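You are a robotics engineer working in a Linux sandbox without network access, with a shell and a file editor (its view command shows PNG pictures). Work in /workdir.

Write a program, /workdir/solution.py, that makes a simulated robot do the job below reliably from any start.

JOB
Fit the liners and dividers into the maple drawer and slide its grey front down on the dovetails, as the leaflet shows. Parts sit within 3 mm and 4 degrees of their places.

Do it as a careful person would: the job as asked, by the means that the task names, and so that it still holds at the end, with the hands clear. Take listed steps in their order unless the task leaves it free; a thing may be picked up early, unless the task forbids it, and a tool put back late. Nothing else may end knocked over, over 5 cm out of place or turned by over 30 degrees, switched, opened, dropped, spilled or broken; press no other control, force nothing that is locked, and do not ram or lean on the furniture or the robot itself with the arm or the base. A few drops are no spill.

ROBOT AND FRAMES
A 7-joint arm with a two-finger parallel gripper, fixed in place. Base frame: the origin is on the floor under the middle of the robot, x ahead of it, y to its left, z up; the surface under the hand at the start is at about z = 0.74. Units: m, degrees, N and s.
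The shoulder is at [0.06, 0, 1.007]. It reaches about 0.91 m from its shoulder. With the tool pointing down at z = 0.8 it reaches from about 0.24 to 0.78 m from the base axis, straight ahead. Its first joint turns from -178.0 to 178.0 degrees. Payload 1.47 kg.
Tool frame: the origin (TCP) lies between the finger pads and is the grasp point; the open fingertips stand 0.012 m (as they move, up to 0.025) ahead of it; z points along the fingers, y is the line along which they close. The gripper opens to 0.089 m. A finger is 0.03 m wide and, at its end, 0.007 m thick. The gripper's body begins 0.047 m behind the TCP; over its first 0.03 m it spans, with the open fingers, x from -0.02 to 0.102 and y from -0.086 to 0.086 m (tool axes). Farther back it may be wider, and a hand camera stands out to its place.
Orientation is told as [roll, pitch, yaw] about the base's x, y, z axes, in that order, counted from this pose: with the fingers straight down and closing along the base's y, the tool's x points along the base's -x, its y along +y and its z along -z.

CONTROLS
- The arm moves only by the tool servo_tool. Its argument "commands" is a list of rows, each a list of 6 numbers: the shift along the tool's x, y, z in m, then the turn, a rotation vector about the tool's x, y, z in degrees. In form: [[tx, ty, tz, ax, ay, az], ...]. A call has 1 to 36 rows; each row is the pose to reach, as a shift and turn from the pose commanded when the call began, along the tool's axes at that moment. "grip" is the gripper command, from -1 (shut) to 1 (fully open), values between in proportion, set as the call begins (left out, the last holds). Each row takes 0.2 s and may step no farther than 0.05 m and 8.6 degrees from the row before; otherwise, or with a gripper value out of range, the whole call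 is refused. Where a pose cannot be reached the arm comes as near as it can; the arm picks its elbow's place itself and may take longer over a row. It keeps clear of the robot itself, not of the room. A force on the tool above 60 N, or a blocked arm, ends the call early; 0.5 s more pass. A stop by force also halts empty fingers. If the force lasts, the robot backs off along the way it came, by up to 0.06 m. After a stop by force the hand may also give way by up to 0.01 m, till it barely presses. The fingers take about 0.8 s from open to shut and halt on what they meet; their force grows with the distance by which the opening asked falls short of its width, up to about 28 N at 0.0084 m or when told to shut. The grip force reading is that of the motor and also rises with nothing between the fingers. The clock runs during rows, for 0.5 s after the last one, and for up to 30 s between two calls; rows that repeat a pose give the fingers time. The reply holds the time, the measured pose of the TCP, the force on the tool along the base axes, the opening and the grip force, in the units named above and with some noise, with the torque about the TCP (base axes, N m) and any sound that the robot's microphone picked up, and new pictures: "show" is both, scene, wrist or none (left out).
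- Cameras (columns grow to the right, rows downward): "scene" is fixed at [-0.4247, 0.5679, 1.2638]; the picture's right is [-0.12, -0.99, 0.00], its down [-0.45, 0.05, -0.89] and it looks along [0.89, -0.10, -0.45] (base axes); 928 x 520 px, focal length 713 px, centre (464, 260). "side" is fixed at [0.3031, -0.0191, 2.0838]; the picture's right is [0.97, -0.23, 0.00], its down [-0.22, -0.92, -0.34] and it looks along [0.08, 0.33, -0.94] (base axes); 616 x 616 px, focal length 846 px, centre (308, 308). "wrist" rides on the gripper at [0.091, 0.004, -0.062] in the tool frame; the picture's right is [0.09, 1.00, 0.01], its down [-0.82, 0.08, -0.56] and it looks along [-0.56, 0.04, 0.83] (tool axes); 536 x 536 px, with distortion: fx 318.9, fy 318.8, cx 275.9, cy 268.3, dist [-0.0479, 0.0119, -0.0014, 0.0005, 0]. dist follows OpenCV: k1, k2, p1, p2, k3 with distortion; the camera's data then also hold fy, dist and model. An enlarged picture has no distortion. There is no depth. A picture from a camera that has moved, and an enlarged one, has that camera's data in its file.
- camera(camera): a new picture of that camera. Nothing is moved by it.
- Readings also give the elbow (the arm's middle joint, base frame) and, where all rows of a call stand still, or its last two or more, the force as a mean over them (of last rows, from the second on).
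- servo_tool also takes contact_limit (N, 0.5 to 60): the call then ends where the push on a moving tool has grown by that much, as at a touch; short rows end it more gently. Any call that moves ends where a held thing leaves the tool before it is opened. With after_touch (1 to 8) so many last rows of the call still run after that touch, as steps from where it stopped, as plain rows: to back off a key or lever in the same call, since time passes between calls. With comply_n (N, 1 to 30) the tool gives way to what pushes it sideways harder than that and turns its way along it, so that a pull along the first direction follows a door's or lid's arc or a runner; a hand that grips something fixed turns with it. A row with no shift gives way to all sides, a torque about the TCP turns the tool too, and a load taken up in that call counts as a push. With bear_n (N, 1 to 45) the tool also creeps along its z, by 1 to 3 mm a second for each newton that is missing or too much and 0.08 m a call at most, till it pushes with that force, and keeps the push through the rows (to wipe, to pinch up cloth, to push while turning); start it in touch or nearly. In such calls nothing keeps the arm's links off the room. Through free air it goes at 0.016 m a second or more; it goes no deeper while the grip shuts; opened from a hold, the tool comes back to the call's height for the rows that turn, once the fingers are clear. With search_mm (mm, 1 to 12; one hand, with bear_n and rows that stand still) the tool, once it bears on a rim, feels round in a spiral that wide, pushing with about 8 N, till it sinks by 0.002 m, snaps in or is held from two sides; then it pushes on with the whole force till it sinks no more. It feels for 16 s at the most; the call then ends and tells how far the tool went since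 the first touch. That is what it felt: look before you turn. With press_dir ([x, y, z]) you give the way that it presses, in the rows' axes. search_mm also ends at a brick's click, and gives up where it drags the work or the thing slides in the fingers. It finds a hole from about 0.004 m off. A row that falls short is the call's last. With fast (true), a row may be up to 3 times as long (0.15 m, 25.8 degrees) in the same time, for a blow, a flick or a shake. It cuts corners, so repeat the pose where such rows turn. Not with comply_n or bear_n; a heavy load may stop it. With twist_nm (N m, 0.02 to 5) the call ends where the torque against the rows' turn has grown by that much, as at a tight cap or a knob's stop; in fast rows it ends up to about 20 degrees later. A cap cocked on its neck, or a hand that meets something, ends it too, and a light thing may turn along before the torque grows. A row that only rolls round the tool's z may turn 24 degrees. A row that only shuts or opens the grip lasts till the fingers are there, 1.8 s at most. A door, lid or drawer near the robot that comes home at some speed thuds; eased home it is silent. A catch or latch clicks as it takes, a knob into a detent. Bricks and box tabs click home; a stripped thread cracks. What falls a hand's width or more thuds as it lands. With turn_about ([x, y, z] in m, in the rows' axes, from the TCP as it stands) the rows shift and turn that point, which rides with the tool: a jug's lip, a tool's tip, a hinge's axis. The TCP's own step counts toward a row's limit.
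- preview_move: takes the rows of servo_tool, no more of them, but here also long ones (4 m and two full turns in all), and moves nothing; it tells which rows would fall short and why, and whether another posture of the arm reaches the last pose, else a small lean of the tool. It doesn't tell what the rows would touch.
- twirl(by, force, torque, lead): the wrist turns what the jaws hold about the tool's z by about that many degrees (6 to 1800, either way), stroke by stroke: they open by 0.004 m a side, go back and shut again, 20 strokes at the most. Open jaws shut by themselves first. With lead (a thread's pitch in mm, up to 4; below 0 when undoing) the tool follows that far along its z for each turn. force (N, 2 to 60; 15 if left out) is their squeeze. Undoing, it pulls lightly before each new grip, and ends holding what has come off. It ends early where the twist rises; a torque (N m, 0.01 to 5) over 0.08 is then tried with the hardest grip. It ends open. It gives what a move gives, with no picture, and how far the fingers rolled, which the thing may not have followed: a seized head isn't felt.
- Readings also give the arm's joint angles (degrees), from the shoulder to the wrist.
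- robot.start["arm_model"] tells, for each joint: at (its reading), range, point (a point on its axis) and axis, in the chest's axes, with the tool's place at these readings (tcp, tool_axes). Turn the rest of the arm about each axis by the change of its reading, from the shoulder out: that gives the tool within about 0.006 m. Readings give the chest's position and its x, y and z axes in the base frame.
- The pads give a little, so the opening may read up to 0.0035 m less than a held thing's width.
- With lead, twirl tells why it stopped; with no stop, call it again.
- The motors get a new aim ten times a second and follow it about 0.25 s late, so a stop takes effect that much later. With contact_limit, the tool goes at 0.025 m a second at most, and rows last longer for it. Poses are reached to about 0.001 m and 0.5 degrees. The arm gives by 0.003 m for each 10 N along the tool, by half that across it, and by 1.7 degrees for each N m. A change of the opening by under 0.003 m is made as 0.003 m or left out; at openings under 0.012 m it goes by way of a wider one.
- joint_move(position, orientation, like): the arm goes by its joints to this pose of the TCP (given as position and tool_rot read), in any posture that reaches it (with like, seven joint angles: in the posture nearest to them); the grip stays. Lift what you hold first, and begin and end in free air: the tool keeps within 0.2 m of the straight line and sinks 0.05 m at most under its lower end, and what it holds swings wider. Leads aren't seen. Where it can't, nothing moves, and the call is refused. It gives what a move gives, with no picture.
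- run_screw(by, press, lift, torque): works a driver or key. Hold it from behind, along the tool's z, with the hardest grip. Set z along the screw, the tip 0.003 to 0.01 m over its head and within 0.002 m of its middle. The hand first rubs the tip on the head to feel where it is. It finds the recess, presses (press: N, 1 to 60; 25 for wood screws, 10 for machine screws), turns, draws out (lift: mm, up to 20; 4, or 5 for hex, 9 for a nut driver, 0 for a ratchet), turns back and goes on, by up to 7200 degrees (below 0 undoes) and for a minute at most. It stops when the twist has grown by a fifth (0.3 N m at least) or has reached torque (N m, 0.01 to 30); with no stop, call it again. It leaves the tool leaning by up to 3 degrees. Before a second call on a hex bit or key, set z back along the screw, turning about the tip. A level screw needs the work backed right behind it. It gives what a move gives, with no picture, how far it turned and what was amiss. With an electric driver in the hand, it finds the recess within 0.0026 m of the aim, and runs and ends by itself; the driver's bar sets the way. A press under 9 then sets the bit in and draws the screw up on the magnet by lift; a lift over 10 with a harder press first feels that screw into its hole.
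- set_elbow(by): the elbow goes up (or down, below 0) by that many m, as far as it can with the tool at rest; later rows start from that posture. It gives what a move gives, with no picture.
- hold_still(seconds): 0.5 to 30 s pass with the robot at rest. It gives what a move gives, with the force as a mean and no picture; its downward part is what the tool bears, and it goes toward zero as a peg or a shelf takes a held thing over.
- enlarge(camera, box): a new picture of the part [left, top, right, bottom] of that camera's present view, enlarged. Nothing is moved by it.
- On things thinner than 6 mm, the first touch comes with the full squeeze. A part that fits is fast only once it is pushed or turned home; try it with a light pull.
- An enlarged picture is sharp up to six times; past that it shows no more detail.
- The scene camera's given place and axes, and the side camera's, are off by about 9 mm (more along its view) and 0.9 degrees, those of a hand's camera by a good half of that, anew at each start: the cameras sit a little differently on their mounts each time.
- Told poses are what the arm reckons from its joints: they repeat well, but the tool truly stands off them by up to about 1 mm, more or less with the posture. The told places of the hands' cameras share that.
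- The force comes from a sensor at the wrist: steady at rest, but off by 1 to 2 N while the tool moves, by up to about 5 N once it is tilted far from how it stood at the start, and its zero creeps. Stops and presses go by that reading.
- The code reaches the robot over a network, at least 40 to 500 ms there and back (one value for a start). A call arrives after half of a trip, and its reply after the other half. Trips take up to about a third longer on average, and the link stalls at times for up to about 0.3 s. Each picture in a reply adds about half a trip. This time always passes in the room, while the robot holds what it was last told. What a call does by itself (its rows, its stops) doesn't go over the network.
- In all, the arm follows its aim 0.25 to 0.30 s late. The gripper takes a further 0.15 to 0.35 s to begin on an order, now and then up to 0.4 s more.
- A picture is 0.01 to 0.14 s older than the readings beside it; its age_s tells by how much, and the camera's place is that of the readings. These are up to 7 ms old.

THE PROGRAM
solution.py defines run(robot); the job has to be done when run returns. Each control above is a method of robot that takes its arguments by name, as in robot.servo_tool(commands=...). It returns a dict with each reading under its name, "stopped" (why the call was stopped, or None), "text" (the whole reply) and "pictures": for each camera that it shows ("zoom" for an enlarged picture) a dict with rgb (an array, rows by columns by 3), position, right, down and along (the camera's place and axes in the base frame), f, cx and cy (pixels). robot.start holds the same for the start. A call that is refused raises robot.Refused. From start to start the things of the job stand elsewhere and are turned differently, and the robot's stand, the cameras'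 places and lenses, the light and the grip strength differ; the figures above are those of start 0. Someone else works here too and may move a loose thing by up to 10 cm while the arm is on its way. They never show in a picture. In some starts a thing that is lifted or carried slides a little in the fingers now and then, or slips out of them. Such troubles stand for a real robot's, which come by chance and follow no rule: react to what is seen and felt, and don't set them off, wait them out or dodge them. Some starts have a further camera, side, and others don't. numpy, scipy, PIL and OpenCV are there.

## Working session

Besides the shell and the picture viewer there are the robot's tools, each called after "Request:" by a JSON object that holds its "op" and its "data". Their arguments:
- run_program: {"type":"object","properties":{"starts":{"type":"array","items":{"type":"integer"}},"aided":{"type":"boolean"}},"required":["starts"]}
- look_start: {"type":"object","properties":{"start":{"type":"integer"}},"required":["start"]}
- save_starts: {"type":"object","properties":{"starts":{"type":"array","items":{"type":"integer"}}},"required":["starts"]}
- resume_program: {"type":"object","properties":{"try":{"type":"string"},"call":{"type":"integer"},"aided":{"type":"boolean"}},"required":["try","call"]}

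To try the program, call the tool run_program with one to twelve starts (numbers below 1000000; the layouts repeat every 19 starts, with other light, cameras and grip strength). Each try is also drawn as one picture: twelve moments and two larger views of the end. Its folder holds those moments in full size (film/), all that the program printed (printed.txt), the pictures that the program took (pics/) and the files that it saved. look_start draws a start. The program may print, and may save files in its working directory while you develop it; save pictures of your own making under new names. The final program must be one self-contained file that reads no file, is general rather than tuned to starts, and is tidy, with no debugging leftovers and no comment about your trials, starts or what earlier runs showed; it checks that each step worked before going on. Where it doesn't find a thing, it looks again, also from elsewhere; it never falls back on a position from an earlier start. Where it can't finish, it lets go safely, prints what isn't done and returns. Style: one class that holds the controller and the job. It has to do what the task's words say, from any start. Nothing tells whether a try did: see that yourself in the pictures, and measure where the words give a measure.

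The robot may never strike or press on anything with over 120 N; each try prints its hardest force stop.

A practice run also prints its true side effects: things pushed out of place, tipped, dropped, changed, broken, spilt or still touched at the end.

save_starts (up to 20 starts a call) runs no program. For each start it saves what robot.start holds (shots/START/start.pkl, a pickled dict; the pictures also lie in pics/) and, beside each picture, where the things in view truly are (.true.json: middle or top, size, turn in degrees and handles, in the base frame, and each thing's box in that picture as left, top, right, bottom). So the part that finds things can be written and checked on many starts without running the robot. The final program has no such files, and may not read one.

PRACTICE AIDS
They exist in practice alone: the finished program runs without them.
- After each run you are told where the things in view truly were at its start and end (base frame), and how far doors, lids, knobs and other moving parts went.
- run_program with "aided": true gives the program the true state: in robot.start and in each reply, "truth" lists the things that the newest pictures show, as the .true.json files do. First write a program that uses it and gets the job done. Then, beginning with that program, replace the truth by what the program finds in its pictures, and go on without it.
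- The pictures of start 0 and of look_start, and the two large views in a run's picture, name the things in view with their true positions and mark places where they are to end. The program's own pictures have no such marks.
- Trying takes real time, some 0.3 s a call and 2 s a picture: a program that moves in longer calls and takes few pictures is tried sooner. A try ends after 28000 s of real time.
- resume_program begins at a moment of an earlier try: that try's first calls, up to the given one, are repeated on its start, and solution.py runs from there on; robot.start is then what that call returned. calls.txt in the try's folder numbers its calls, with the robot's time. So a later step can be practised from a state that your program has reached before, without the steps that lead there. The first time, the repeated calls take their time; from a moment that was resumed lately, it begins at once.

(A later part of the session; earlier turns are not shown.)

```bash
cd /workdir/dev && cat p2_vision.py p3_survey.py
```

```text
    # Seeing

    @staticmethod
    def describe(picture):
        told = shift(*(1000 * np.array(picture["position"])))
        axes = np.array([picture["right"], picture["down"], picture["along"]]).T
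        told[:3, :3] = Rotation.from_matrix(axes).as_matrix()
        return SimpleNamespace(
            told=told, focal=np.array([picture["f"], picture.get("fy", picture["f"])]),
            centre=np.array([picture["cx"], picture["cy"]]) - 0.5,
            dist=np.array(picture.get("dist", np.zeros(5)), float),
            size=np.array(picture["rgb"].shape[1::-1]), image=picture["rgb"].astype(np.float32))

    def hidden_by_hand(self, rays):
        """Which rays of the hand camera end on the fingers."""
        camera = self.mount @ self.correction
        rays = rays @ camera[:3, :3].T
        spare = 1.5 if self.calibrated else 8.0
        hidden = np.zeros(rays.shape[:-1], bool)
        for x, y, top, tip in FINGER_BOXES:
            for side in (1, -1):
                near, far = side * (self.opening / 2 - spare), side * (self.opening / 2 + y + spare)
                hidden |= ray_hits(camera[:3, 3], rays, (-x - spare, near, top),
                                   (x + spare, far, tip + spare))
        return hidden

    def go_to_see(self, place, points):
        """Takes the camera to a place, turned so that it sees as many of the points as it can."""
        def cost(pose):
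            joints, awkward = self.posture(pose)
            rays = apply(inv(pose @ self.mount @ self.correction), points)
            seen = pixels(self.lens, rays)
            lost = ((seen < 12) | (seen > self.lens.size - 12)).any(axis=1) | self.hidden_by_hand(rays)
            return awkward + 60 * lost.mean() + np.abs(joints - self.joints).max() / 60
        poses = [self.viewpoint(place, heading(place) + side, lean)
                 for side in range(-160, 161, 20) for lean in (0, 12, 24)]
        poses = [pose for pose in poses if not self.near_leaflet(shift(z=-40) @ pose)]
        return any(self.swing(pose) for pose in sorted(poses, key=cost)[:3])

    def develop(self, picture):
        """A picture of the hand camera, with the fingers blanked out."""
        shot = self.describe(picture)
        shot.tool = shot.told @ inv(self.mount)
        grid = np.stack(np.meshgrid(*(np.arange(1.5, n, 4) for n in shot.size)), axis=-1)
        flat = ((grid - shot.centre) / shot.focal).reshape(-1, 1, 2)
        flat = cv2.undistortPoints(flat, np.eye(3), shot.dist).reshape(grid.shape)
        hidden = self.hidden_by_hand(np.dstack([flat, np.ones(grid.shape[:2])]))
        hidden = cv2.resize(hidden.astype(np.float32), tuple(int(n) for n in shot.size)) > 0
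        if not self.calibrated:
            hidden &= cv2.erode(shot.image.max(axis=2), np.ones((7, 7))) < 60
        shot.image[hidden] = np.nan
        return shot

    def snap(self):
        """Lets the arm come to rest and takes a picture with the hand camera."""
        self.rows([self.aim], show="wrist")
        picture = self.reply["pictures"]["wrist"]
        self.mounts.append(inv(self.tool) @ self.describe(picture).told)
        spread = [untwist(inv(self.mounts[0]) @ mount) for mount in self.mounts[:16]]
        self.mount = self.mounts[0] @ twist(np.mean(spread, axis=0))
        return self.develop(picture)

    def zoom(self, points):
        """An enlarged picture of the part of the hand camera's view that holds these points."""
        seen = pixels(self.lens, apply(inv(self.tool @ self.mount @ self.correction), points))
        low, high = (np.clip(bound, 0, self.lens.size) for bound in (seen.min(0), seen.max(0)))
        span = int(np.clip((high - low).max(), self.lens.size.min() / 6, self.lens.size.min()))
        corner = np.clip((low + high - span) / 2, 0, self.lens.size - span).astype(int)
        reply = self.robot.enlarge(camera="wrist", box=np.r_[corner, corner + span].tolist())
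        return self.develop(reply["pictures"]["zoom"])

    def views(self, frame, spots, half):
        """Plain and enlarged pictures of a rectangle in a frame, from spots in that frame."""
        shots = []
        self.rise()
        for spot in spots:
            if self.go_to_see(apply(frame, spot), apply(frame, lattice(half[0] + 15, half[1] + 5))):
                shots += [self.snap(), self.zoom(apply(frame, lattice(*half)))]
        if not shots:
            raise RuntimeError("the camera could not be taken there")
        return shots

    def colours(self, shot, points):
        """The colours at points in the base frame, not a number where they can't be seen."""
        seen = pixels(shot, apply(inv(shot.told @ self.correction), points)).astype(np.float32)
        flat = seen.reshape(-1, seen.shape[-2], 2)
        found = cv2.remap(shot.image, flat, None, cv2.INTER_CUBIC, borderValue=(np.nan,) * 3)
        return np.maximum(found, 0).reshape(seen.shape[:-1] + (3,))

    def plan_view(self, shot, frame, half, cell):
        """A picture laid onto the xy plane of a frame: rows along y, columns along x."""
        x, y = np.meshgrid(*(cell * np.arange(-n, n + 1) for n in half))
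        return self.colours(shot, apply(frame, np.dstack([x, y, 0 * x])))

    def edge_maps(self, shots, frame, half, cell):
        """How clearly (0 to 1) the shots show an edge across x and across y in a plane."""
        total, count = 0.0, 0.0
        for shot in shots:
            view = cv2.GaussianBlur(np.log(self.plan_view(shot, frame, half, cell) + 20), (3, 3), 0.7)
            slope = np.array([np.linalg.norm(cv2.Sobel(view, -1, dx, 1 - dx), axis=2) / 8
                              for dx in (1, 0)])
            slope = np.maximum(slope - 0.5 * slope[::-1], 0)
            total = total + np.nan_to_num(slope / (slope + 0.05))
            count = count + np.isfinite(slope)
        return ((total + 0.05) / (count + 0.25)).astype(np.float32)

    @staticmethod
    def outline_scores(maps, edges, reach, cell):
        """The mean clearness of edges that lie along x or y, for each shift within reach."""
        middle = np.array(maps.shape[:0:-1]) // 2
        total, weight = 0.0, 0.0
        for a, b in edges[:, :, :2] / cell:
            along = int(abs(b[1] - a[1]) > abs(b[0] - a[0]))
            length = int(abs(b - a)[along]) // 2 * 2 + 1
            x, y = middle + np.round((a + b) / 2).astype(int)
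            pad = np.array([length // 2, 0])[::1 - 2 * along]
            (left, top), (right, low) = (x, y) - reach - pad, (x, y) + reach + pad + 1
            mean = cv2.blur(maps[1 - along, top:low, left:right], tuple(int(n) for n in 2 * pad + 1))
            mean = mean[pad[1]:mean.shape[0] - pad[1], pad[0]:mean.shape[1] - pad[0]]
            total, weight = total + np.sqrt(length) * mean, weight + np.sqrt(length)
        return total / weight

    def search(self, shots, edges, frame, reach, turns, cell, scales=None, count=1):
        """Matches of an outline in the plane of a frame, best first: score, pose and scale."""
        scales = [self.scale] if scales is None else scales
        reach = np.ceil(np.broadcast_to(reach, 2) / cell).astype(int)
        half = reach + (np.abs(edges[..., :2]).max(axis=(0, 1)) * max(scales) / cell).astype(int) + 4
        matches = []
        for angle in turns:
            maps = self.edge_maps(shots, frame @ turn(z=angle), half, cell)
            for scale in scales:
                scores = self.outline_scores(maps, edges * scale, reach, cell)
                if cell < 2:
                    scores -= 0.7 * self.outline_scores(maps, inner_lines(edges) * scale, reach, cell)
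                for _ in range(count):
                    _, score, _, spot = cv2.minMaxLoc(scores)
                    matches.append((score, frame @ turn(z=angle) @ shift(*((spot - reach) * cell)), scale))
                    extent = half - reach
                    cv2.rectangle(scores, (spot - extent).tolist(), (spot + extent).tolist(), -1.0, -1)
        return sorted(matches, key=lambda match: -match[0])

    def trace(self, shot, pieces, reach):
        """Finds pieces of edge near where they are expected: which ones, and a ray to each."""
        camera = shot.told @ self.correction
        middle, along = pieces.mean(axis=1), pieces[:, 1] - pieces[:, 0]
        sight = middle - camera[:3, 3]
        across = np.cross(along, sight)
        pixel = np.maximum(sight @ camera[:3, 2], 10.0) / shot.focal[0]
        across *= (pixel / np.linalg.norm(across, axis=1))[:, None]
        limit = np.clip(reach / pixel, 1.5, 40.0)
        steps = np.arange(-np.ceil(limit.max()) - 3, np.ceil(limit.max()) + 3.1, 0.5)
        points = (middle[:, None, None] + np.linspace(-0.5, 0.5, 9)[:, None, None] * along[:, None, None]
                  + steps[:, None] * across[:, None, None])
        profile = self.colours(shot, points).mean(axis=1)
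        slope = np.linalg.norm(gaussian_filter1d(profile, 1.4, axis=1, order=1, truncate=3), axis=2)
        within = np.abs(steps) <= limit[:, None]
        whole = ~(np.isnan(slope) & within).any(axis=1)
        slope = np.nan_to_num(slope)
        peaks = within & (slope > np.roll(slope, 1, 1)) & (slope >= np.roll(slope, -1, 1))
        merit = peaks * np.sqrt(slope) * (1 - 0.6 * (steps / limit[:, None]) ** 2)
        at, row = merit.argmax(axis=1).clip(1, len(steps) - 2), np.arange(len(pieces))
        before, peak, after = (slope[row, at + k] for k in (-1, 0, 1))
        offset = steps[at] + 0.25 * (before - after) / np.minimum(before - 2 * peak + after, -1e-6)
        found = whole & (merit.max(axis=1) > 0) & (peak > 1.5)
        rays = apply(inv(camera), middle + offset[:, None] * across)
        return found, rays / np.linalg.norm(rays, axis=1)[:, None], whole

    @staticmethod
    def misses(shot, camera, pieces, rays):
        """By how many pixels rays pass their pieces of edge."""
        ends = apply(inv(camera), pieces)
        normal = np.cross(ends[:, 0], ends[:, 1])
        return shot.focal[0] * (normal * rays).sum(axis=1) / np.linalg.norm(normal, axis=1)

    def refine(self, shots, edges, pose, slack, reaches=(2.0, 1.2), screens=()):
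        """Fits a pose to the edges seen.  Gives it with the share of visible edges that agree.

        slack says how far the pose may be off along and about its own axes.  screens are
        parts, as kind and pose, that may stand in the way.
        """
        pieces = chop(edges, 14, 0.8) * self.scale
        slack = np.array(slack, float)

        def misses(x):
            placed = apply(pose @ twist(x * slack), pieces)
            return np.concatenate([0.3 * x] + [
                self.misses(shot, shot.told @ self.correction, placed[found], rays[found])
                for shot, (found, rays) in zip(shots, traces)])

        x, visible = np.zeros(6), 0
        for reach in reaches:
            placed, traces, visible = apply(pose @ twist(x * slack), pieces), [], 0
            for shot in shots:
                found, rays, whole = self.trace(shot, placed, reach)
                whole &= ~self.screened(shot, placed, screens).any(axis=1)
                traces.append((found & whole, rays))
                visible += whole.sum()
            fit = least_squares(misses, x, loss="cauchy", f_scale=0.4 * reach)
            x = fit.x
        return pose @ twist(x * slack), (np.abs(fit.fun[6:]) < 1.2).sum() / max(visible, 6)

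    def half(self, kind):
        """Half the length, thickness and height of a part."""
        return self.scale * np.array(SIZES[kind]) / 2

    def screened(self, shot, points, screens, spare=1.5):
        """Which points lie behind one of these parts in a shot."""
        hidden = np.zeros(points.shape[:-1], bool)
        for kind, pose in screens:
            eye = (inv(pose) @ shot.told @ self.correction)[:3, 3]
            low, high = self.half(kind) * [(-1, -1, -2), (1, 1, 0)]
            hidden |= ray_hits(eye, apply(inv(pose), points) - eye, low - spare, high + spare, 1.0)
        return hidden

    # Finding the kit

    def find_shell(self):
        """Looks down from high up, first where the scene camera points, then to either side.  Gives the shots."""
        scene = self.describe(self.robot.start["pictures"]["scene"]).told
        rim_height = 740.0 + SHELL_HEIGHT
        focus = scene[:3, 3] + scene[:3, 2] * (rim_height - scene[2, 3]) / scene[2, 2]
        for swing in (0, 35, -35, 70, -70, 15, -15, 105, -105):
            bearing = heading(focus) + swing
            if not self.swing(self.viewpoint(apply(turn(z=bearing), [640, 0, rim_height + 470]), bearing, 8)):
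                continue
            shot = self.snap()
            frame = turn(z=bearing) @ shift(500, 0, rim_height)
            _, pose, _ = self.search([shot], rim_edges(), frame, (220, 320), np.arange(0, 180, 3), 3.0,
                                     np.arange(0.91, 1.1, 0.02))[0]
            score, self.shell, self.scale = self.match_rim(shot, pose, (0, 90))
            print('shell', score, untwist(self.shell), self.scale)  # DBG
            if score > 0.3:
                shots = self.circle_shell()
                if len(shots) > 3 and self.calibrate(shots):
                    return [shot] + shots
        raise LookupError("the drawer shell was not found")

    def match_rim(self, shot, pose, quarters=(0,)):
        turns = np.add.outer(quarters, np.arange(-2.1, 2.2, 0.7)).ravel()
        return self.search([shot], rim_edges(), pose, 32, turns, 1.2, np.arange(0.87, 1.12, 0.008))[0]

    def circle_shell(self):
        """Pictures of the rim from all round."""
        centre, shots = self.shell[:3, 3], []
        for side, out, across, height, lean in CIRCLE:
            bearing = heading(centre) + side
            pose = self.viewpoint(centre + apply(turn(z=bearing), [out, across, height]), bearing, lean)
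            if self.swing(pose):
                shots.append(self.snap())
        return shots

    def calibrate(self, shots):
        """Fits the camera's true seat, the shell's pose and the scale to the rim.  Tells whether they fit."""
        corners = sides(rectangle(SHELL_X, SHELL_Y))[:, 0]
        matches = max(([self.match_rim(shot, self.shell, (quarter,)) for shot in shots] for quarter in (0, 90)),
                      key=lambda found: sum(match[0] for match in found))
        seen = [pixels(shot, apply(inv(shot.told @ self.correction) @ pose, corners * scale))
                for shot, (_, pose, scale) in zip(shots, matches)]

        def unpack(x):
            return twist(x[:6]), shift(*x[6:9]) @ turn(z=x[9]), x[10]

        def prior(x):
            return [x[:3] / 8, x[3:6] / 0.8]

        def corner_misses(x):
            correction, shell, scale = unpack(x)
            return np.concatenate(prior(x) + [
                (pixels(shot, apply(inv(shot.told @ correction) @ shell, corners * scale)) - at).ravel()
                for shot, at in zip(shots, seen)])

        def edge_misses(x):
            correction, shell, scale = unpack(x)
            return np.concatenate(prior(x) + [
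                self.misses(shot, shot.told @ correction, apply(shell, pieces[found] * scale), rays[found])
                for shot, (found, rays, _) in zip(shots, traces)])

        x = np.r_[untwist(self.correction), self.shell[:3, 3], heading(matches[0][1][:3, 0]), 1.0]
        fit = least_squares(corner_misses, x, loss="soft_l1", x_scale="jac")
        pieces = chop(rim_edges(), 20, 14)
        for reach in (3.0, 2.0, 1.5):
            self.correction, self.shell, self.scale = unpack(fit.x)
            traces = [self.trace(shot, apply(self.shell, pieces * self.scale), reach) for shot in shots]
            fit = least_squares(edge_misses, fit.x, loss="cauchy", f_scale=0.4, x_scale="jac")
        self.correction, self.shell, self.scale = unpack(fit.x)
        print('cal', np.round([m[0] for m in matches], 2), fit.x.round(3), len(fit.fun), np.median(np.abs(fit.fun)))  # DBG
        agree = self.refine(shots, rim_edges(), self.shell, (1, 1, 0, 0, 0, 0.5))[1]
        print('agree', agree)  # DBG
        self.calibrated = agree > 0.7
        if not self.calibrated:
            self.correction = np.eye(4)
        return self.calibrated

    def orient_shell(self, shots):
        """The shell's pose, turned so that the dovetails with their shaded inner flanks are at its front."""
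        points = self.scale * np.array([[[(side * (SHELL_X - WALL / 2 - inward), -SHELL_Y - out, -1.5)
                                          for out in (2, 3, 4)] for inward in (0, 6.3)] for side in (1, -1)])

        def shade(frame):
            light = np.log([self.colours(shot, apply(frame, points)).mean(axis=(2, 3)) + 20 for shot in shots])
            print('dovetails', np.nanmedian(light[..., 0] - light[..., 1]))  # DBG
            return np.nanmedian(np.append(light[..., 0] - light[..., 1], 0))
        return max((self.shell, self.shell @ turn(z=180)), key=shade)

    def bench_frame(self, shots):
        """A frame at the shell whose x runs the way of the racked boards, away from the robot."""
        frame = shift(*self.shell[:3, 3]) @ turn(z=heading(self.shell[:3, 3]))
        frame = frame @ shift(z=RACK + (HEIGHT - SHELL_HEIGHT) * self.scale)
        x, y = np.meshgrid(2.0 * np.arange(-100, 101), 2.0 * np.arange(-200, 201))
        beside = (np.hypot(x, y) > 190) & (np.abs(x) < 0.6 * np.abs(y))
        votes = np.zeros(180)
        for shot in shots:
            view = np.log(self.plan_view(shot, frame, (100, 200), 2.0).mean(axis=2) + 20)
            view = cv2.GaussianBlur(view, (5, 5), 1.0)
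            slope = np.nan_to_num(cv2.Scharr(view, -1, 1, 0) + 1j * cv2.Scharr(view, -1, 0, 1)) ** 2
            slope = (cv2.blur(slope.real, (9, 9)) + 1j * cv2.blur(slope.imag, (9, 9)))[beside]
            votes += np.histogram(wrap(2 * np.angle(slope, deg=True)) / 4, 180, (-45, 45),
                                  weights=np.sqrt(np.abs(slope)))[0]
        return frame @ turn(z=gaussian_filter1d(votes, 2, mode="wrap").argmax() / 2 - 44.75)

    def find_leaflet(self, shots):
        """The frame in the middle of the leaflet's foot, where yellow wood gives way to white paper."""
        matches = []
        for angle in range(-10, 11, 2):
            frame = self.bench @ shift(190, 0, -RACK - HEIGHT * self.scale) @ turn(z=angle)
            views = np.log([self.plan_view(shot, frame, (40, 200), 2.0) + 20 for shot in shots])
            pale = views[..., 2] - views[..., 0]
            step = np.nan_to_num(pale[..., 4:] - pale[..., :-4]).clip(-0.2, 0.2).sum(axis=0)
            step = cv2.blur(step, (1, int(LEAFLET[1] / 2)), borderType=cv2.BORDER_CONSTANT)
            _, score, _, (x, y) = cv2.minMaxLoc(step)
            matches.append((score, frame @ shift(2.0 * (x - 38), 2.0 * (y - 200))))
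        return max(matches, key=lambda match: match[0])[1]

    def identify(self, shots, pose, kind):
        """How well a board at about this pose matches a kind, and its pose as that kind."""
        turns = (0, 180) if kind != "cross divider" else (0,)
        return self.search(shots, outline(kind), pose, (30, 1), turns, 0.5)[0][:2]

    def sort_out(self, areas):
        """Finds the parts in areas, each given as its frame and its shots."""
        def places(edges, turns, wanted, taken=()):
            matches = [(score, pose, shots) for frame, shots in areas for score, pose, _ in
                       self.search(shots, edges, frame, (230 - edges.max(), 150), turns, 0.8, count=40)]
            found, taken = [], [(pose, 100) for _, pose, _ in taken]
            for _, pose, shots in sorted(matches, key=lambda match: -match[0]):
                apart = [np.abs((inv(other) @ pose)[:2, 3]) > (half + edges.max() - 5, 18) for other, half in taken]
                if len(found) < wanted and all(gap.any() for gap in apart):
                    found.append((pose, shots))
                    taken.append((pose, edges.max()))
            return found

        bar, named, table = sides(rectangle(100, THICK / 2))[::2], [], []
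        for pose, shots in places(bar, np.arange(-2, 2.1, 0.5), len(BOARDS) + 4):
            pose = self.refine(shots, bar, pose, (0, 2, 1, 0, 0, 1))[0]
            options = {kind: self.identify(shots, pose, kind) for kind in set(BOARDS)}
            best = max(options, key=lambda kind: options[kind][0])
            agree = self.refine(shots, outline(best), options[best][1], (2, 2, 2, 0, 0, 2))[1]
            named.append([(kind, options[kind][1], shots) for kind in BOARDS])
            table.append([options[kind][0] + agree for kind in BOARDS])
        found = [named[row][column] for row, column in zip(*linear_sum_assignment(table, maximize=True))]
        found += [("short divider", *place)
                  for place in places(outline("short divider"), np.arange(-4, 4.1, 2), 4, found)]
        top = (SIZES["front"][2] - HEIGHT) * self.scale
        fronts = [(*self.search(shots, outline("front"), frame @ shift(z=top - lower), (130, 150),
                                np.arange(-3, 3.1, 0.5), 1.2)[0][:2], shots)
                  for frame, shots in areas for lower in (0, RACK)]
        print('fronts', np.round([f[0] for f in fronts], 2), 'table', np.max(table, 1).round(2))  # DBG
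        found.append(("front", *max(fronts, key=lambda match: match[0])[1:]))
        parts = []
        for kind, pose, shots in found:
            pose, agree = self.refine(shots, outline(kind), pose, (2, 2, 2, 0, 0, 2), (3.0, 2.0, 1.2))
            print('  part', kind, untwist(inv(self.bench) @ pose)[[0, 1, 2, 5]], round(agree, 2))  # DBG
            parts.append(SimpleNamespace(kind=kind, pose=pose, home=pose, ways=(0,), astray=agree < 0.8,
                                         step=None, planned=None, seat=None, in_place=False))
        return parts

    def survey(self):
        """Finds the shell and all parts.  If a part is in doubt, the racks are viewed from other places, too."""
        self.move(shift(z=max(0, 1120 - self.aim[2, 3])) @ self.aim, grip=-0.9)
        shots = self.find_shell()
        self.shell = self.orient_shell(shots[1:])
        self.bench = self.last_seen = self.bench_frame(shots[:2]) @ shift(25)
        self.leaflet = self.find_leaflet(shots)
        areas = [(self.bench @ shift(y=270 * side), []) for side in (1, -1)]
        for x, height in ((25, 230), (-50, 280)):
            for (frame, shots), side in zip(areas, (1, -1)):
                spots = np.array([(-x, -70, height), (x, -15, height), (-x, 40, height), (x, 95, height)])
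                shots += self.views(frame, spots * (1, side, 1), (130, 100))
            self.parts = self.sort_out(areas)
            if not any(part.astray for part in self.parts):
                break
        front = self.parts[-1]
        front.pose = self.orient_front([shot for _, shots in areas for shot in shots], front.pose)

    def orient_front(self, shots, pose):
        """The front's pose, turned so that its black handle is at -y."""
        def contrast(frame):
            bar = np.array([[(x + dx, *HANDLE[1:]) for x in np.linspace(-12, 12, 9)] for dx in (0, -45, 45)])
            points, ratios = apply(frame, bar * self.scale), []
            for shot in shots:
                light = np.log(self.colours(shot, points).mean(axis=(1, 2)) + 20)
                if np.isfinite(light).all() and not self.screened(shot, points, [("front", frame)]).any():
                    ratios.append(light[1:].min() - light[0])
            print('handle', np.round(ratios, 2))  # DBG
            return np.mean(ratios) if ratios else 0.2
        return max((pose, pose @ turn(z=180)), key=contrast)
```

```bash
cd /workdir/dev && cat p4_job.py
```

```text
    # Going about

    def overhead(self, pose, height):
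        """The pose at a height above the rim, moved toward the middle of the arm's reach if need be.

        High up, where its load has room to swing, the tool points straight down.
        """
        pose = shift(z=self.shell[2, 3] + height - pose[2, 3]) @ (plumb(pose) if height > LOW else pose)
        outward = np.r_[pose[:2, 3], 0] / np.linalg.norm(pose[:2, 3])
        step = shift(*(8 * np.sign(520 - pose[:3, 3] @ outward) * outward))
        for _ in range(12):
            if self.posture(pose)[1] < 40:
                break
            pose = step @ pose
        return pose

    def lifted(self, pose):
        """The pose straight above at which the hand and a board in it are clear of the kit."""
        return shift(z=max(self.shell[2, 3] + 85 - pose[2, 3], 0)) @ pose

    def rise(self, height=LOW):
        if self.aim[2, 3] < self.shell[2, 3] + height - 5:
            self.move(self.lifted(self.aim), self.overhead(self.aim, height))

    def travel(self, pose, height=LOW, **options):
        """Goes over, at a carrying height, to a pose that lies above the kit."""
        self.rise(height)
        if not (self.swing(self.overhead(pose, height)) and self.move(self.lifted(pose), pose, **options)):
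            raise RuntimeError("the arm could not get there")

    def feel(self, pose):
        """Goes to a nearby pose and gives the force and torque at rest there."""
        self.rows([pose], rest=2)
        return self.wrench

    def poise(self, pose):
        """Like feel, in free air, where the tool must stand at its aim."""
        self.feel(pose)
        if np.linalg.norm((self.tool - pose)[:3, 3]) > 1.6:
            self.aim = self.tool
            self.feel(pose)
        return self.wrench

    def lower(self, floor, zero, limit, pace):
        """Sinks to a height, or till the tool bears more than limit, and tells whether it does."""
        creep = 0
        for _ in range(80):
            if self.aim[2, 3] < floor + 0.01:
                return False
            if creep:
                self.feel(shift(z=-0.4) @ self.aim)
                creep -= 1
            else:
                below = shift(z=-min(self.aim[2, 3] - floor, 30 * pace)) @ self.aim
                creep = 0 if self.move(below, step=pace, rest=0, contact_limit=limit) else 4
            print('     z %.1f' % (self.tool[2, 3] - floor), creep, (self.wrench - zero)[:3] @ self.tool[:3, :3], (self.wrench - zero)[3:] @ self.tool[:3, :3])  # DBG
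            if self.wrench[2] - zero[2] > 0.8 * limit:
                return True
        raise RuntimeError("the arm could not get down there")

    # Watching the drawer

    def fitted(self):
        return [part for part in self.parts if part.seat is not None]

    def free_edges(self, part):
        """The edges of a fitted part that neither a wall nor another part abuts."""
        edges = outline(part.kind)
        middle = edges.mean(axis=1)
        free = (np.abs(middle[:, 0]) < SIZES[part.kind][0] / 2 - 1) | (part.kind == "front")
        return edges[free & ((middle[:, 1] > 0) | ("liner" not in part.kind))]

    def drawer_edges(self):
        edges = [apply(part.seat, self.free_edges(part) * self.scale) / self.scale for part in self.fitted()]
        return np.concatenate([rim_edges()] + edges)

    def watch_shell(self):
        """Measures from above where the shell stands, looking farther if it was moved.  Gives the shots."""
        for height in (380, 450, None):
            shots = self.views(self.shell, [(0, 0, 250)], (133, 127))
            shell, agree = self.refine(shots, rim_edges(), self.shell, (3, 3, 0, 0, 0, 2), (4.0, 2.0, 1.2))
            print('inspect', untwist(inv(self.shell) @ shell)[[0, 1, 5]], round(agree, 2))  # DBG
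            if agree > 0.75:
                self.shell = shell
                return shots
            if height:
                shots = shots[:1] + self.views(self.shell, [(0, 0, height)], (240, 230))[:1]
                pose = self.search(shots, rim_edges(), self.shell, 130, np.arange(-42, 43, 2), 2.0)[0][1]
                self.shell = self.search(shots, rim_edges(), pose, 16, np.arange(-2, 2.1, 0.5), 1.0)[0][1]
        raise RuntimeError("the shell was not seen where it had been")

    def inspect(self):
        """Measures where the fitted parts stand in the shell, and notes which are plainly in place."""
        shots = self.watch_shell()
        for part in self.fitted():
            pose, agree = self.refine(shots, self.free_edges(part), self.shell @ part.seat, (1, 1, 0, 0, 0, 0.5))
            part.seat = inv(self.shell) @ pose
            part.in_place = agree > 0.88 and np.abs(untwist(inv(part.planned) @ part.seat)).max() < 1.8
            print('   ', part.kind, untwist(inv(part.planned) @ part.seat)[[0, 1, 5]], round(agree, 2))  # DBG

    def seat_for(self, kind, planned):
        """The planned seat, moved as the parts have moved whose grooves hold it."""
        crossings = []
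        for part in self.fitted():
            other = inv(planned) @ part.planned
            half, other_half = self.half(kind)[0], self.half(part.kind)[0]
            if abs(other[1, 0]) > 0.9 and abs(other[0, 3]) < half + THICK and abs(other[1, 3]) < other_half:
                point = [other[0, 3], 0, 0]
                moved = apply(inv(planned) @ part.seat @ inv(other), point) - point
                crossings.append((point[0], *moved[:2]))
        if not crossings:
            return planned
        at, along, across = np.transpose(crossings)
        slope = np.polyfit(at, across, 1)[0]
        x, y = ((values.max() + values.min()) / 2 for values in (along, across - slope * at))
        return planned @ shift(x, y) @ turn(z=np.degrees(slope))

    # Taking a part

    def crowded(self, pose):
        """On which side of a board (1, -1 or 0 for none) the tall front leaves the hand no room."""
        x, y, _ = (inv(pose) @ self.parts[-1].pose)[:3, 3]
        return int(np.sign(y)) if 10 < abs(y) < 65 and abs(x) < 190 else 0

    def choose(self, kind, seat):
        """A loose part of this kind, the tool's pose on it, and its seat the better way round."""
        offset = LANE / 2 * self.scale if kind == "cross divider" else 0
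        flips = (0, 180) if kind in ("cross divider", "short divider") else (0,)
        options = []
        for part in self.parts:
            if part.kind == kind and part.seat is None:
                crowded = abs(self.crowded(part.pose))
                depth = 11 if crowded else 28
                for way, flip, lean in product((0, 180), flips, (0,) if crowded else (0, 10, 20)):
                    hold = (turn(z=way) @ TOOL_DOWN @ shift(offset, 0, depth / 2) @ turn(y=lean)
                            @ shift(z=depth / 2 - FINGERTIP))
                    poses = part.pose @ hold, self.shell @ seat @ turn(z=flip) @ hold
                    poses = [shift(z=up) @ pose for pose in poses for up in (0, 80)]
                    cost = sum(self.posture(pose)[1] for pose in poses + [self.lookout(part, hold)])
                    options.append((cost + 2 * lean + 1000 * crowded, part, hold, seat @ turn(z=flip)))
        return min(options, key=lambda option: option[0])[1:]

    def locate(self, part):
        """Looks for a part that stands upright about where it was, and tells whether it is there."""
        half, edges = self.half(part.kind)[0], outline(part.kind)
        away = self.crowded(part.pose)
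        spots = [(way * 35, way * 10 - 15 * away if away else way * 30, 220) for way in (1, -1)]
        shots = self.views(part.pose, spots, (half + 35, 25))
        turns = np.add.outer(part.ways, np.linspace(-1, 1, 7) * np.degrees(1.5 / half)).ravel()
        score, pose, _ = self.search(shots, edges, part.pose, (40, 3), turns, 0.5)[0]
        pose, agree = self.refine(shots, edges, pose, (2, 2, 0, 0, 0, 2), (1.5, 1.0))
        print(' locate', untwist(inv(part.pose) @ pose)[[0, 1, 2, 5]], round(score, 2), round(agree, 2))  # DBG
        if score + agree > 1.3:
            part.pose, part.ways, part.astray = pose, (0,), False
        return not part.astray

    def lookout(self, part, hold):
        """A tool pose much like the hold, with the camera close above the end of the part."""
        half = self.half(part.kind)[0]
        place = apply(part.pose, [np.sign(hold[0, 0]) * (half - 10) if half > 50 else 0, 0, 140])
        poses = [self.viewpoint(place, heading((part.pose @ hold)[:3, 0]), lean) for lean in (18, 12, 6)]
        return min(poses, key=lambda pose: self.posture(pose)[1] - tilt(pose))

    def sight(self, part, hold):
        """Measures from close by where along its slot a part stands."""
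        half, flank, _ = self.half(part.kind)
        self.travel(self.lookout(part, hold), grip=grip(2 * flank + 8))
        shot = self.snap()
        eye = (inv(part.pose) @ shot.told)[0, 3]
        ends = np.array([[(x, y - 1.6, 0), (x, y + 1.6, 0)]
                         for x in (-half, half) for y in (-2.4, -0.8, 0.8, 2.4) if abs(x - eye) < 50])
        pose, agree = self.refine([shot], outline(part.kind), part.pose, (0, 2, 0, 0, 0, 1))
        y = untwist(inv(part.pose) @ pose)[[1, 5]]  # DBG
        pose, found = self.refine([shot], ends / self.scale, pose, (2, 0, 0, 0, 0, 0), (2.5, 1.2))
        print(' end 0', untwist(inv(part.pose) @ pose)[0].round(2), round(found, 2), 'y', y, round(agree, 2))  # DBG
        if agree < 0.4 or found < 0.3:
            raise RuntimeError("it no longer stood where it had been seen")
        return part.pose @ shift((inv(part.pose) @ pose)[0, 3])

    def pick(self, part, hold):
        """Lifts a part out of its slot.  One that stands by the front is first tipped away from it."""
        part.astray, self.last_seen = True, part.pose
        pose = upright = self.sight(part, hold)
        self.move(shift(z=45) @ pose @ hold)
        zero, side = self.poise(self.aim), self.crowded(pose)
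        if side:
            pose = upright @ shift(y=-side) @ turn(x=8 * side)
            self.move(shift(z=18) @ pose @ hold)
            self.move(shift(z=7) @ pose @ hold, step=1.5, rest=0, contact_limit=5)
            pose = upright @ shift(y=-5 * side) @ turn(x=8 * side)
            self.move(shift(z=7) @ pose @ hold, step=1)
        if self.lower((pose @ hold)[2, 3], zero, 2, 0.5 if side else 3):
            self.feel(shift(z=1.5) @ self.aim)
        self.clasp(pose, 2 * self.half(part.kind)[1])
        print(' shut', self.opening, self.reply['grasp_force'], self.wrench - zero, untwist(self.held @ hold)[:3])  # DBG
        self.move(pose @ shift(z=25) @ inv(self.held), upright @ shift(0, -9 * side, 55) @ inv(self.held), step=4)

    def clasp(self, pose, width):
        """Shuts the fingers on a part of this width that has this pose."""
        self.rows([self.aim], rest=3, grip=-1)
        if abs(self.opening - width) > 3:
            print(' clasp', self.opening, width)  # DBG
            self.let_go()
            raise RuntimeError("the fingers did not get hold of it")
        x, _, z = (inv(self.aim) @ self.tool)[:3, 3]
        self.held = shift(-x, 0, -z) @ inv(self.aim) @ pose
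        self.width = self.opening

    def let_go(self):
        """Opens the fingers a little and draws them back."""
        self.held, self.last_seen = None, self.tool
        self.set_grip(self.opening + 6)
        self.move(self.aim @ shift(z=-BACK), step=12)

    def set_down(self, pose, height=LOW):
        """Stands the held part at a pose, or on whatever it meets on the way down."""
        tool = pose @ inv(self.held)
        self.travel(shift(z=60) @ tool, height)
        self.lower(tool[2, 3] - 8, self.poise(self.aim), 3.5, 1.5)
        print(' set down', (self.tool - tool)[:3, 3])  # DBG
        self.let_go()
        self.move(shift(z=50) @ self.aim)
        self.rise(height)

    def put_back(self, part):
        """Stands the held part in its slot, or in another if the hand has no room there."""
        if self.crowded(part.pose):
            top = shift(z=2 * self.half(part.kind)[2]) @ inv(self.held)
            tools = [slot @ turn(z=way) @ top for slot in self.free_slots(part) for way in (0, 180)]
            part.pose = self.easiest(tools) @ self.held
        self.set_down(part.pose)

    # Fitting a part

    def square_up(self, seat):
        """Presses a divider that is held off its middle on top of the others, so that it hangs level."""
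        rest = self.shell @ shift(0, -18, HEIGHT * self.scale) @ seat @ inv(self.held)
        self.travel(shift(z=32) @ rest)
        self.lower(rest[2, 3] - 5, self.poise(self.aim), 7, 1.5)
        print(' square', self.tool[2, 3] - rest[2, 3], self.wrench)  # DBG
        self.move(shift(z=28) @ rest)

    def align(self, part):
        """The shell's pose as the camera sees it from the arm's present posture."""
        shot = self.snap()
        screens = [(part.kind, shift(z=-slid) @ shot.tool @ self.held) for slid in (0, 20)]
        shell, agree = self.refine([shot], self.drawer_edges(), self.shell, (2, 2, 0, 0, 0, 1),
                                   (3.0, 2.0, 1.2), screens)
        print(' align', untwist(inv(self.shell) @ shell)[[0, 1, 2, 5]], round(agree, 2), self.opening)  # DBG
        if agree < 0.7:
            raise RuntimeError("the shell no longer stood where it had been seen")
        return shell

    def insert(self, part, seat):
        """Lowers the held part into its seat and lets go.  Tells whether it was felt to go all the way.

        Where it catches, the likeliest place of the gap that is not yet ruled out is tried next.
        """
        entry = {"front": SHELL_HEIGHT, "side liner": HEIGHT + SUNK}.get(part.kind, HEIGHT) * self.scale
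        half = self.half(part.kind)[0]
        aside = {"front": 0, "short divider": 0, "cross divider": 10}.get(part.kind, 32)
        above = self.shell @ seat @ shift(aside * np.sign(self.held[0, 0]), 0, entry + 28) @ inv(self.held)
        if part.kind == "cross divider":
            self.square_up(seat)
            self.move(above)
        else:
            self.travel(above)
        frame = self.align(part) @ seat

        def tool(up, offset=(0, 0, 0)):
            along, across, skew = offset
            return frame @ shift(along, across, up) @ turn(z=np.degrees(skew / half)) @ inv(self.held)

        def passes(offset, at):
            """The chance, for each place of the gap, that the part clears it at this share of its half length."""
            along, across, skew = np.moveaxis(offset - gaps, -1, 0)
            along = along * np.sign(at) if abs(at) > 0.7 and part.kind in BOARDS else np.abs(along)
            return expit((0.8 - along) / 0.15) * expit((0.7 - np.abs(across + at * skew)) / 0.15)

        zero = self.poise(tool(entry + 26))
        rng = np.random.default_rng(0)
        gaps = rng.normal(size=(3000, 3)) * rng.choice([0.4, 0.4, 1.0], (3000, 1)) * (1.3, 1, half / 250)
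        belief = np.ones(len(gaps))
        for _ in range(20 if part.kind == "front" else 10):
            bears = (self.lower(tool(entry - 7)[2, 3], zero, 0.9, 0.6)
                     or self.lower(tool(-5)[2, 3], zero, 2.5, 0.8 if part.kind == "cross divider" else 1.5))
            load = self.wrench - zero
            x, y, up, _, _, yaw = untwist(inv(frame) @ self.tool @ self.held)
            at = (inv(self.held)[0, 3] - 1000 * (load[3:] @ frame[:3, 1]) / max(load[2], 0.1)) / half
            print('  try %.2f %.2f %.2f up %.1f at %.2f' % (x, y, yaw, up, at), bears, self.opening)  # DBG
            if up < 20:
                self.let_go()
                return bears and up < 1.5
            belief *= 1 - 0.95 * passes(np.array([x, y, np.radians(yaw) * half]), np.clip(at, -1, 1))
            trials = gaps[rng.choice(len(gaps), 150, p=belief / belief.sum()), None]
            offset = trials[np.argmax((passes(trials, -1) * passes(trials, 1)) @ belief), 0]
            self.rows([shift(z=3) @ self.aim, shift(z=3) @ self.aim, tool(up + 2.5, offset)])
        raise RuntimeError("it would not go in")

    def push_home(self, seat):
        """Slides a standing liner against its wall with the fingers' edges, low down."""
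        face = self.shell @ seat @ shift(0, THICK / 2 * self.scale + 16, FINGERTIP - 1 - HEIGHT * self.scale)
        home = self.easiest([face @ turn(z=way) @ TOOL_DOWN for way in (90, -90)])

        def tool(gap):
            return shift(*(gap * face[:3, 1])) @ home

        self.travel(shift(z=60) @ tool(26), grip=grip(60))
        if not self.move(tool(26), step=4, rest=0, contact_limit=6):
            raise RuntimeError("something lay in the fingers' way")
        self.move(tool(2), tool(0), tool(-1.5), step=2)
        self.move(tool(8), step=4)

    def press_home(self, part, seat):
        """Presses with shut fingers where a part's top belongs.  Tells whether it is there, at its full depth."""
        x = LANE / 2 * self.scale if part.kind == "cross divider" else 0
        top = self.shell @ seat @ shift(x, 5 if "liner" in part.kind else 0)
        tool = self.easiest([top @ turn(z=way) @ TOOL_DOWN @ shift(z=-FINGERTIP) for way in (0, 180)])
        self.travel(shift(z=70) @ tool, grip=-0.97)
        zero = self.poise(self.aim)
        bears = self.lower(tool[2, 3] - 4, zero, 1.5, 1.5)
        if bears and self.tool[2, 3] < tool[2, 3] + 22:
            bears = self.lower(tool[2, 3] - 6, zero, 7, 0.6)
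        print(' press', bears, self.tool[2, 3] - tool[2, 3], self.wrench - zero)  # DBG
        return bears and self.tool[2, 3] < tool[2, 3] + 1.5

    def install(self, part, hold, planned):
        """Takes a part from its rack to its seat."""
        seat, liner = self.seat_for(part.kind, planned), "liner" in part.kind
        print('==', part.kind, untwist(inv(planned) @ seat)[[0, 1, 5]], 'from', untwist(inv(self.bench) @ part.pose)[[0, 1, 2, 5]], 't', self.reply['time'])  # DBG
        self.pick(part, hold)
        try:
            down = self.insert(part, seat @ shift(y=19 * liner))
        except RuntimeError:
            over_seat = np.linalg.norm((self.tool - self.shell @ seat)[:2, 3]) < 40
            if self.held is not None or liner or not over_seat:
                raise
            down = False
        if liner:
            self.push_home(planned)
        if not (down or self.press_home(part, seat)):
            raise RuntimeError("it did not sit down in its seat")
        part.seat, part.planned, part.astray = seat, planned, False

    def confirm(self, parts):
        """Checks that these parts sit in their places: by sight, and where that leaves doubt, by touch."""
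        self.inspect()
        for part in [part for part in parts if not part.in_place]:
            liner = "liner" in part.kind
            if liner:
                self.push_home(part.planned)
            if not self.press_home(part, part.planned):
                part.seat, part.astray, self.last_seen = None, True, self.tool
                raise RuntimeError(f"a {part.kind} was not in its seat")
            if liner:
                self.inspect()
```

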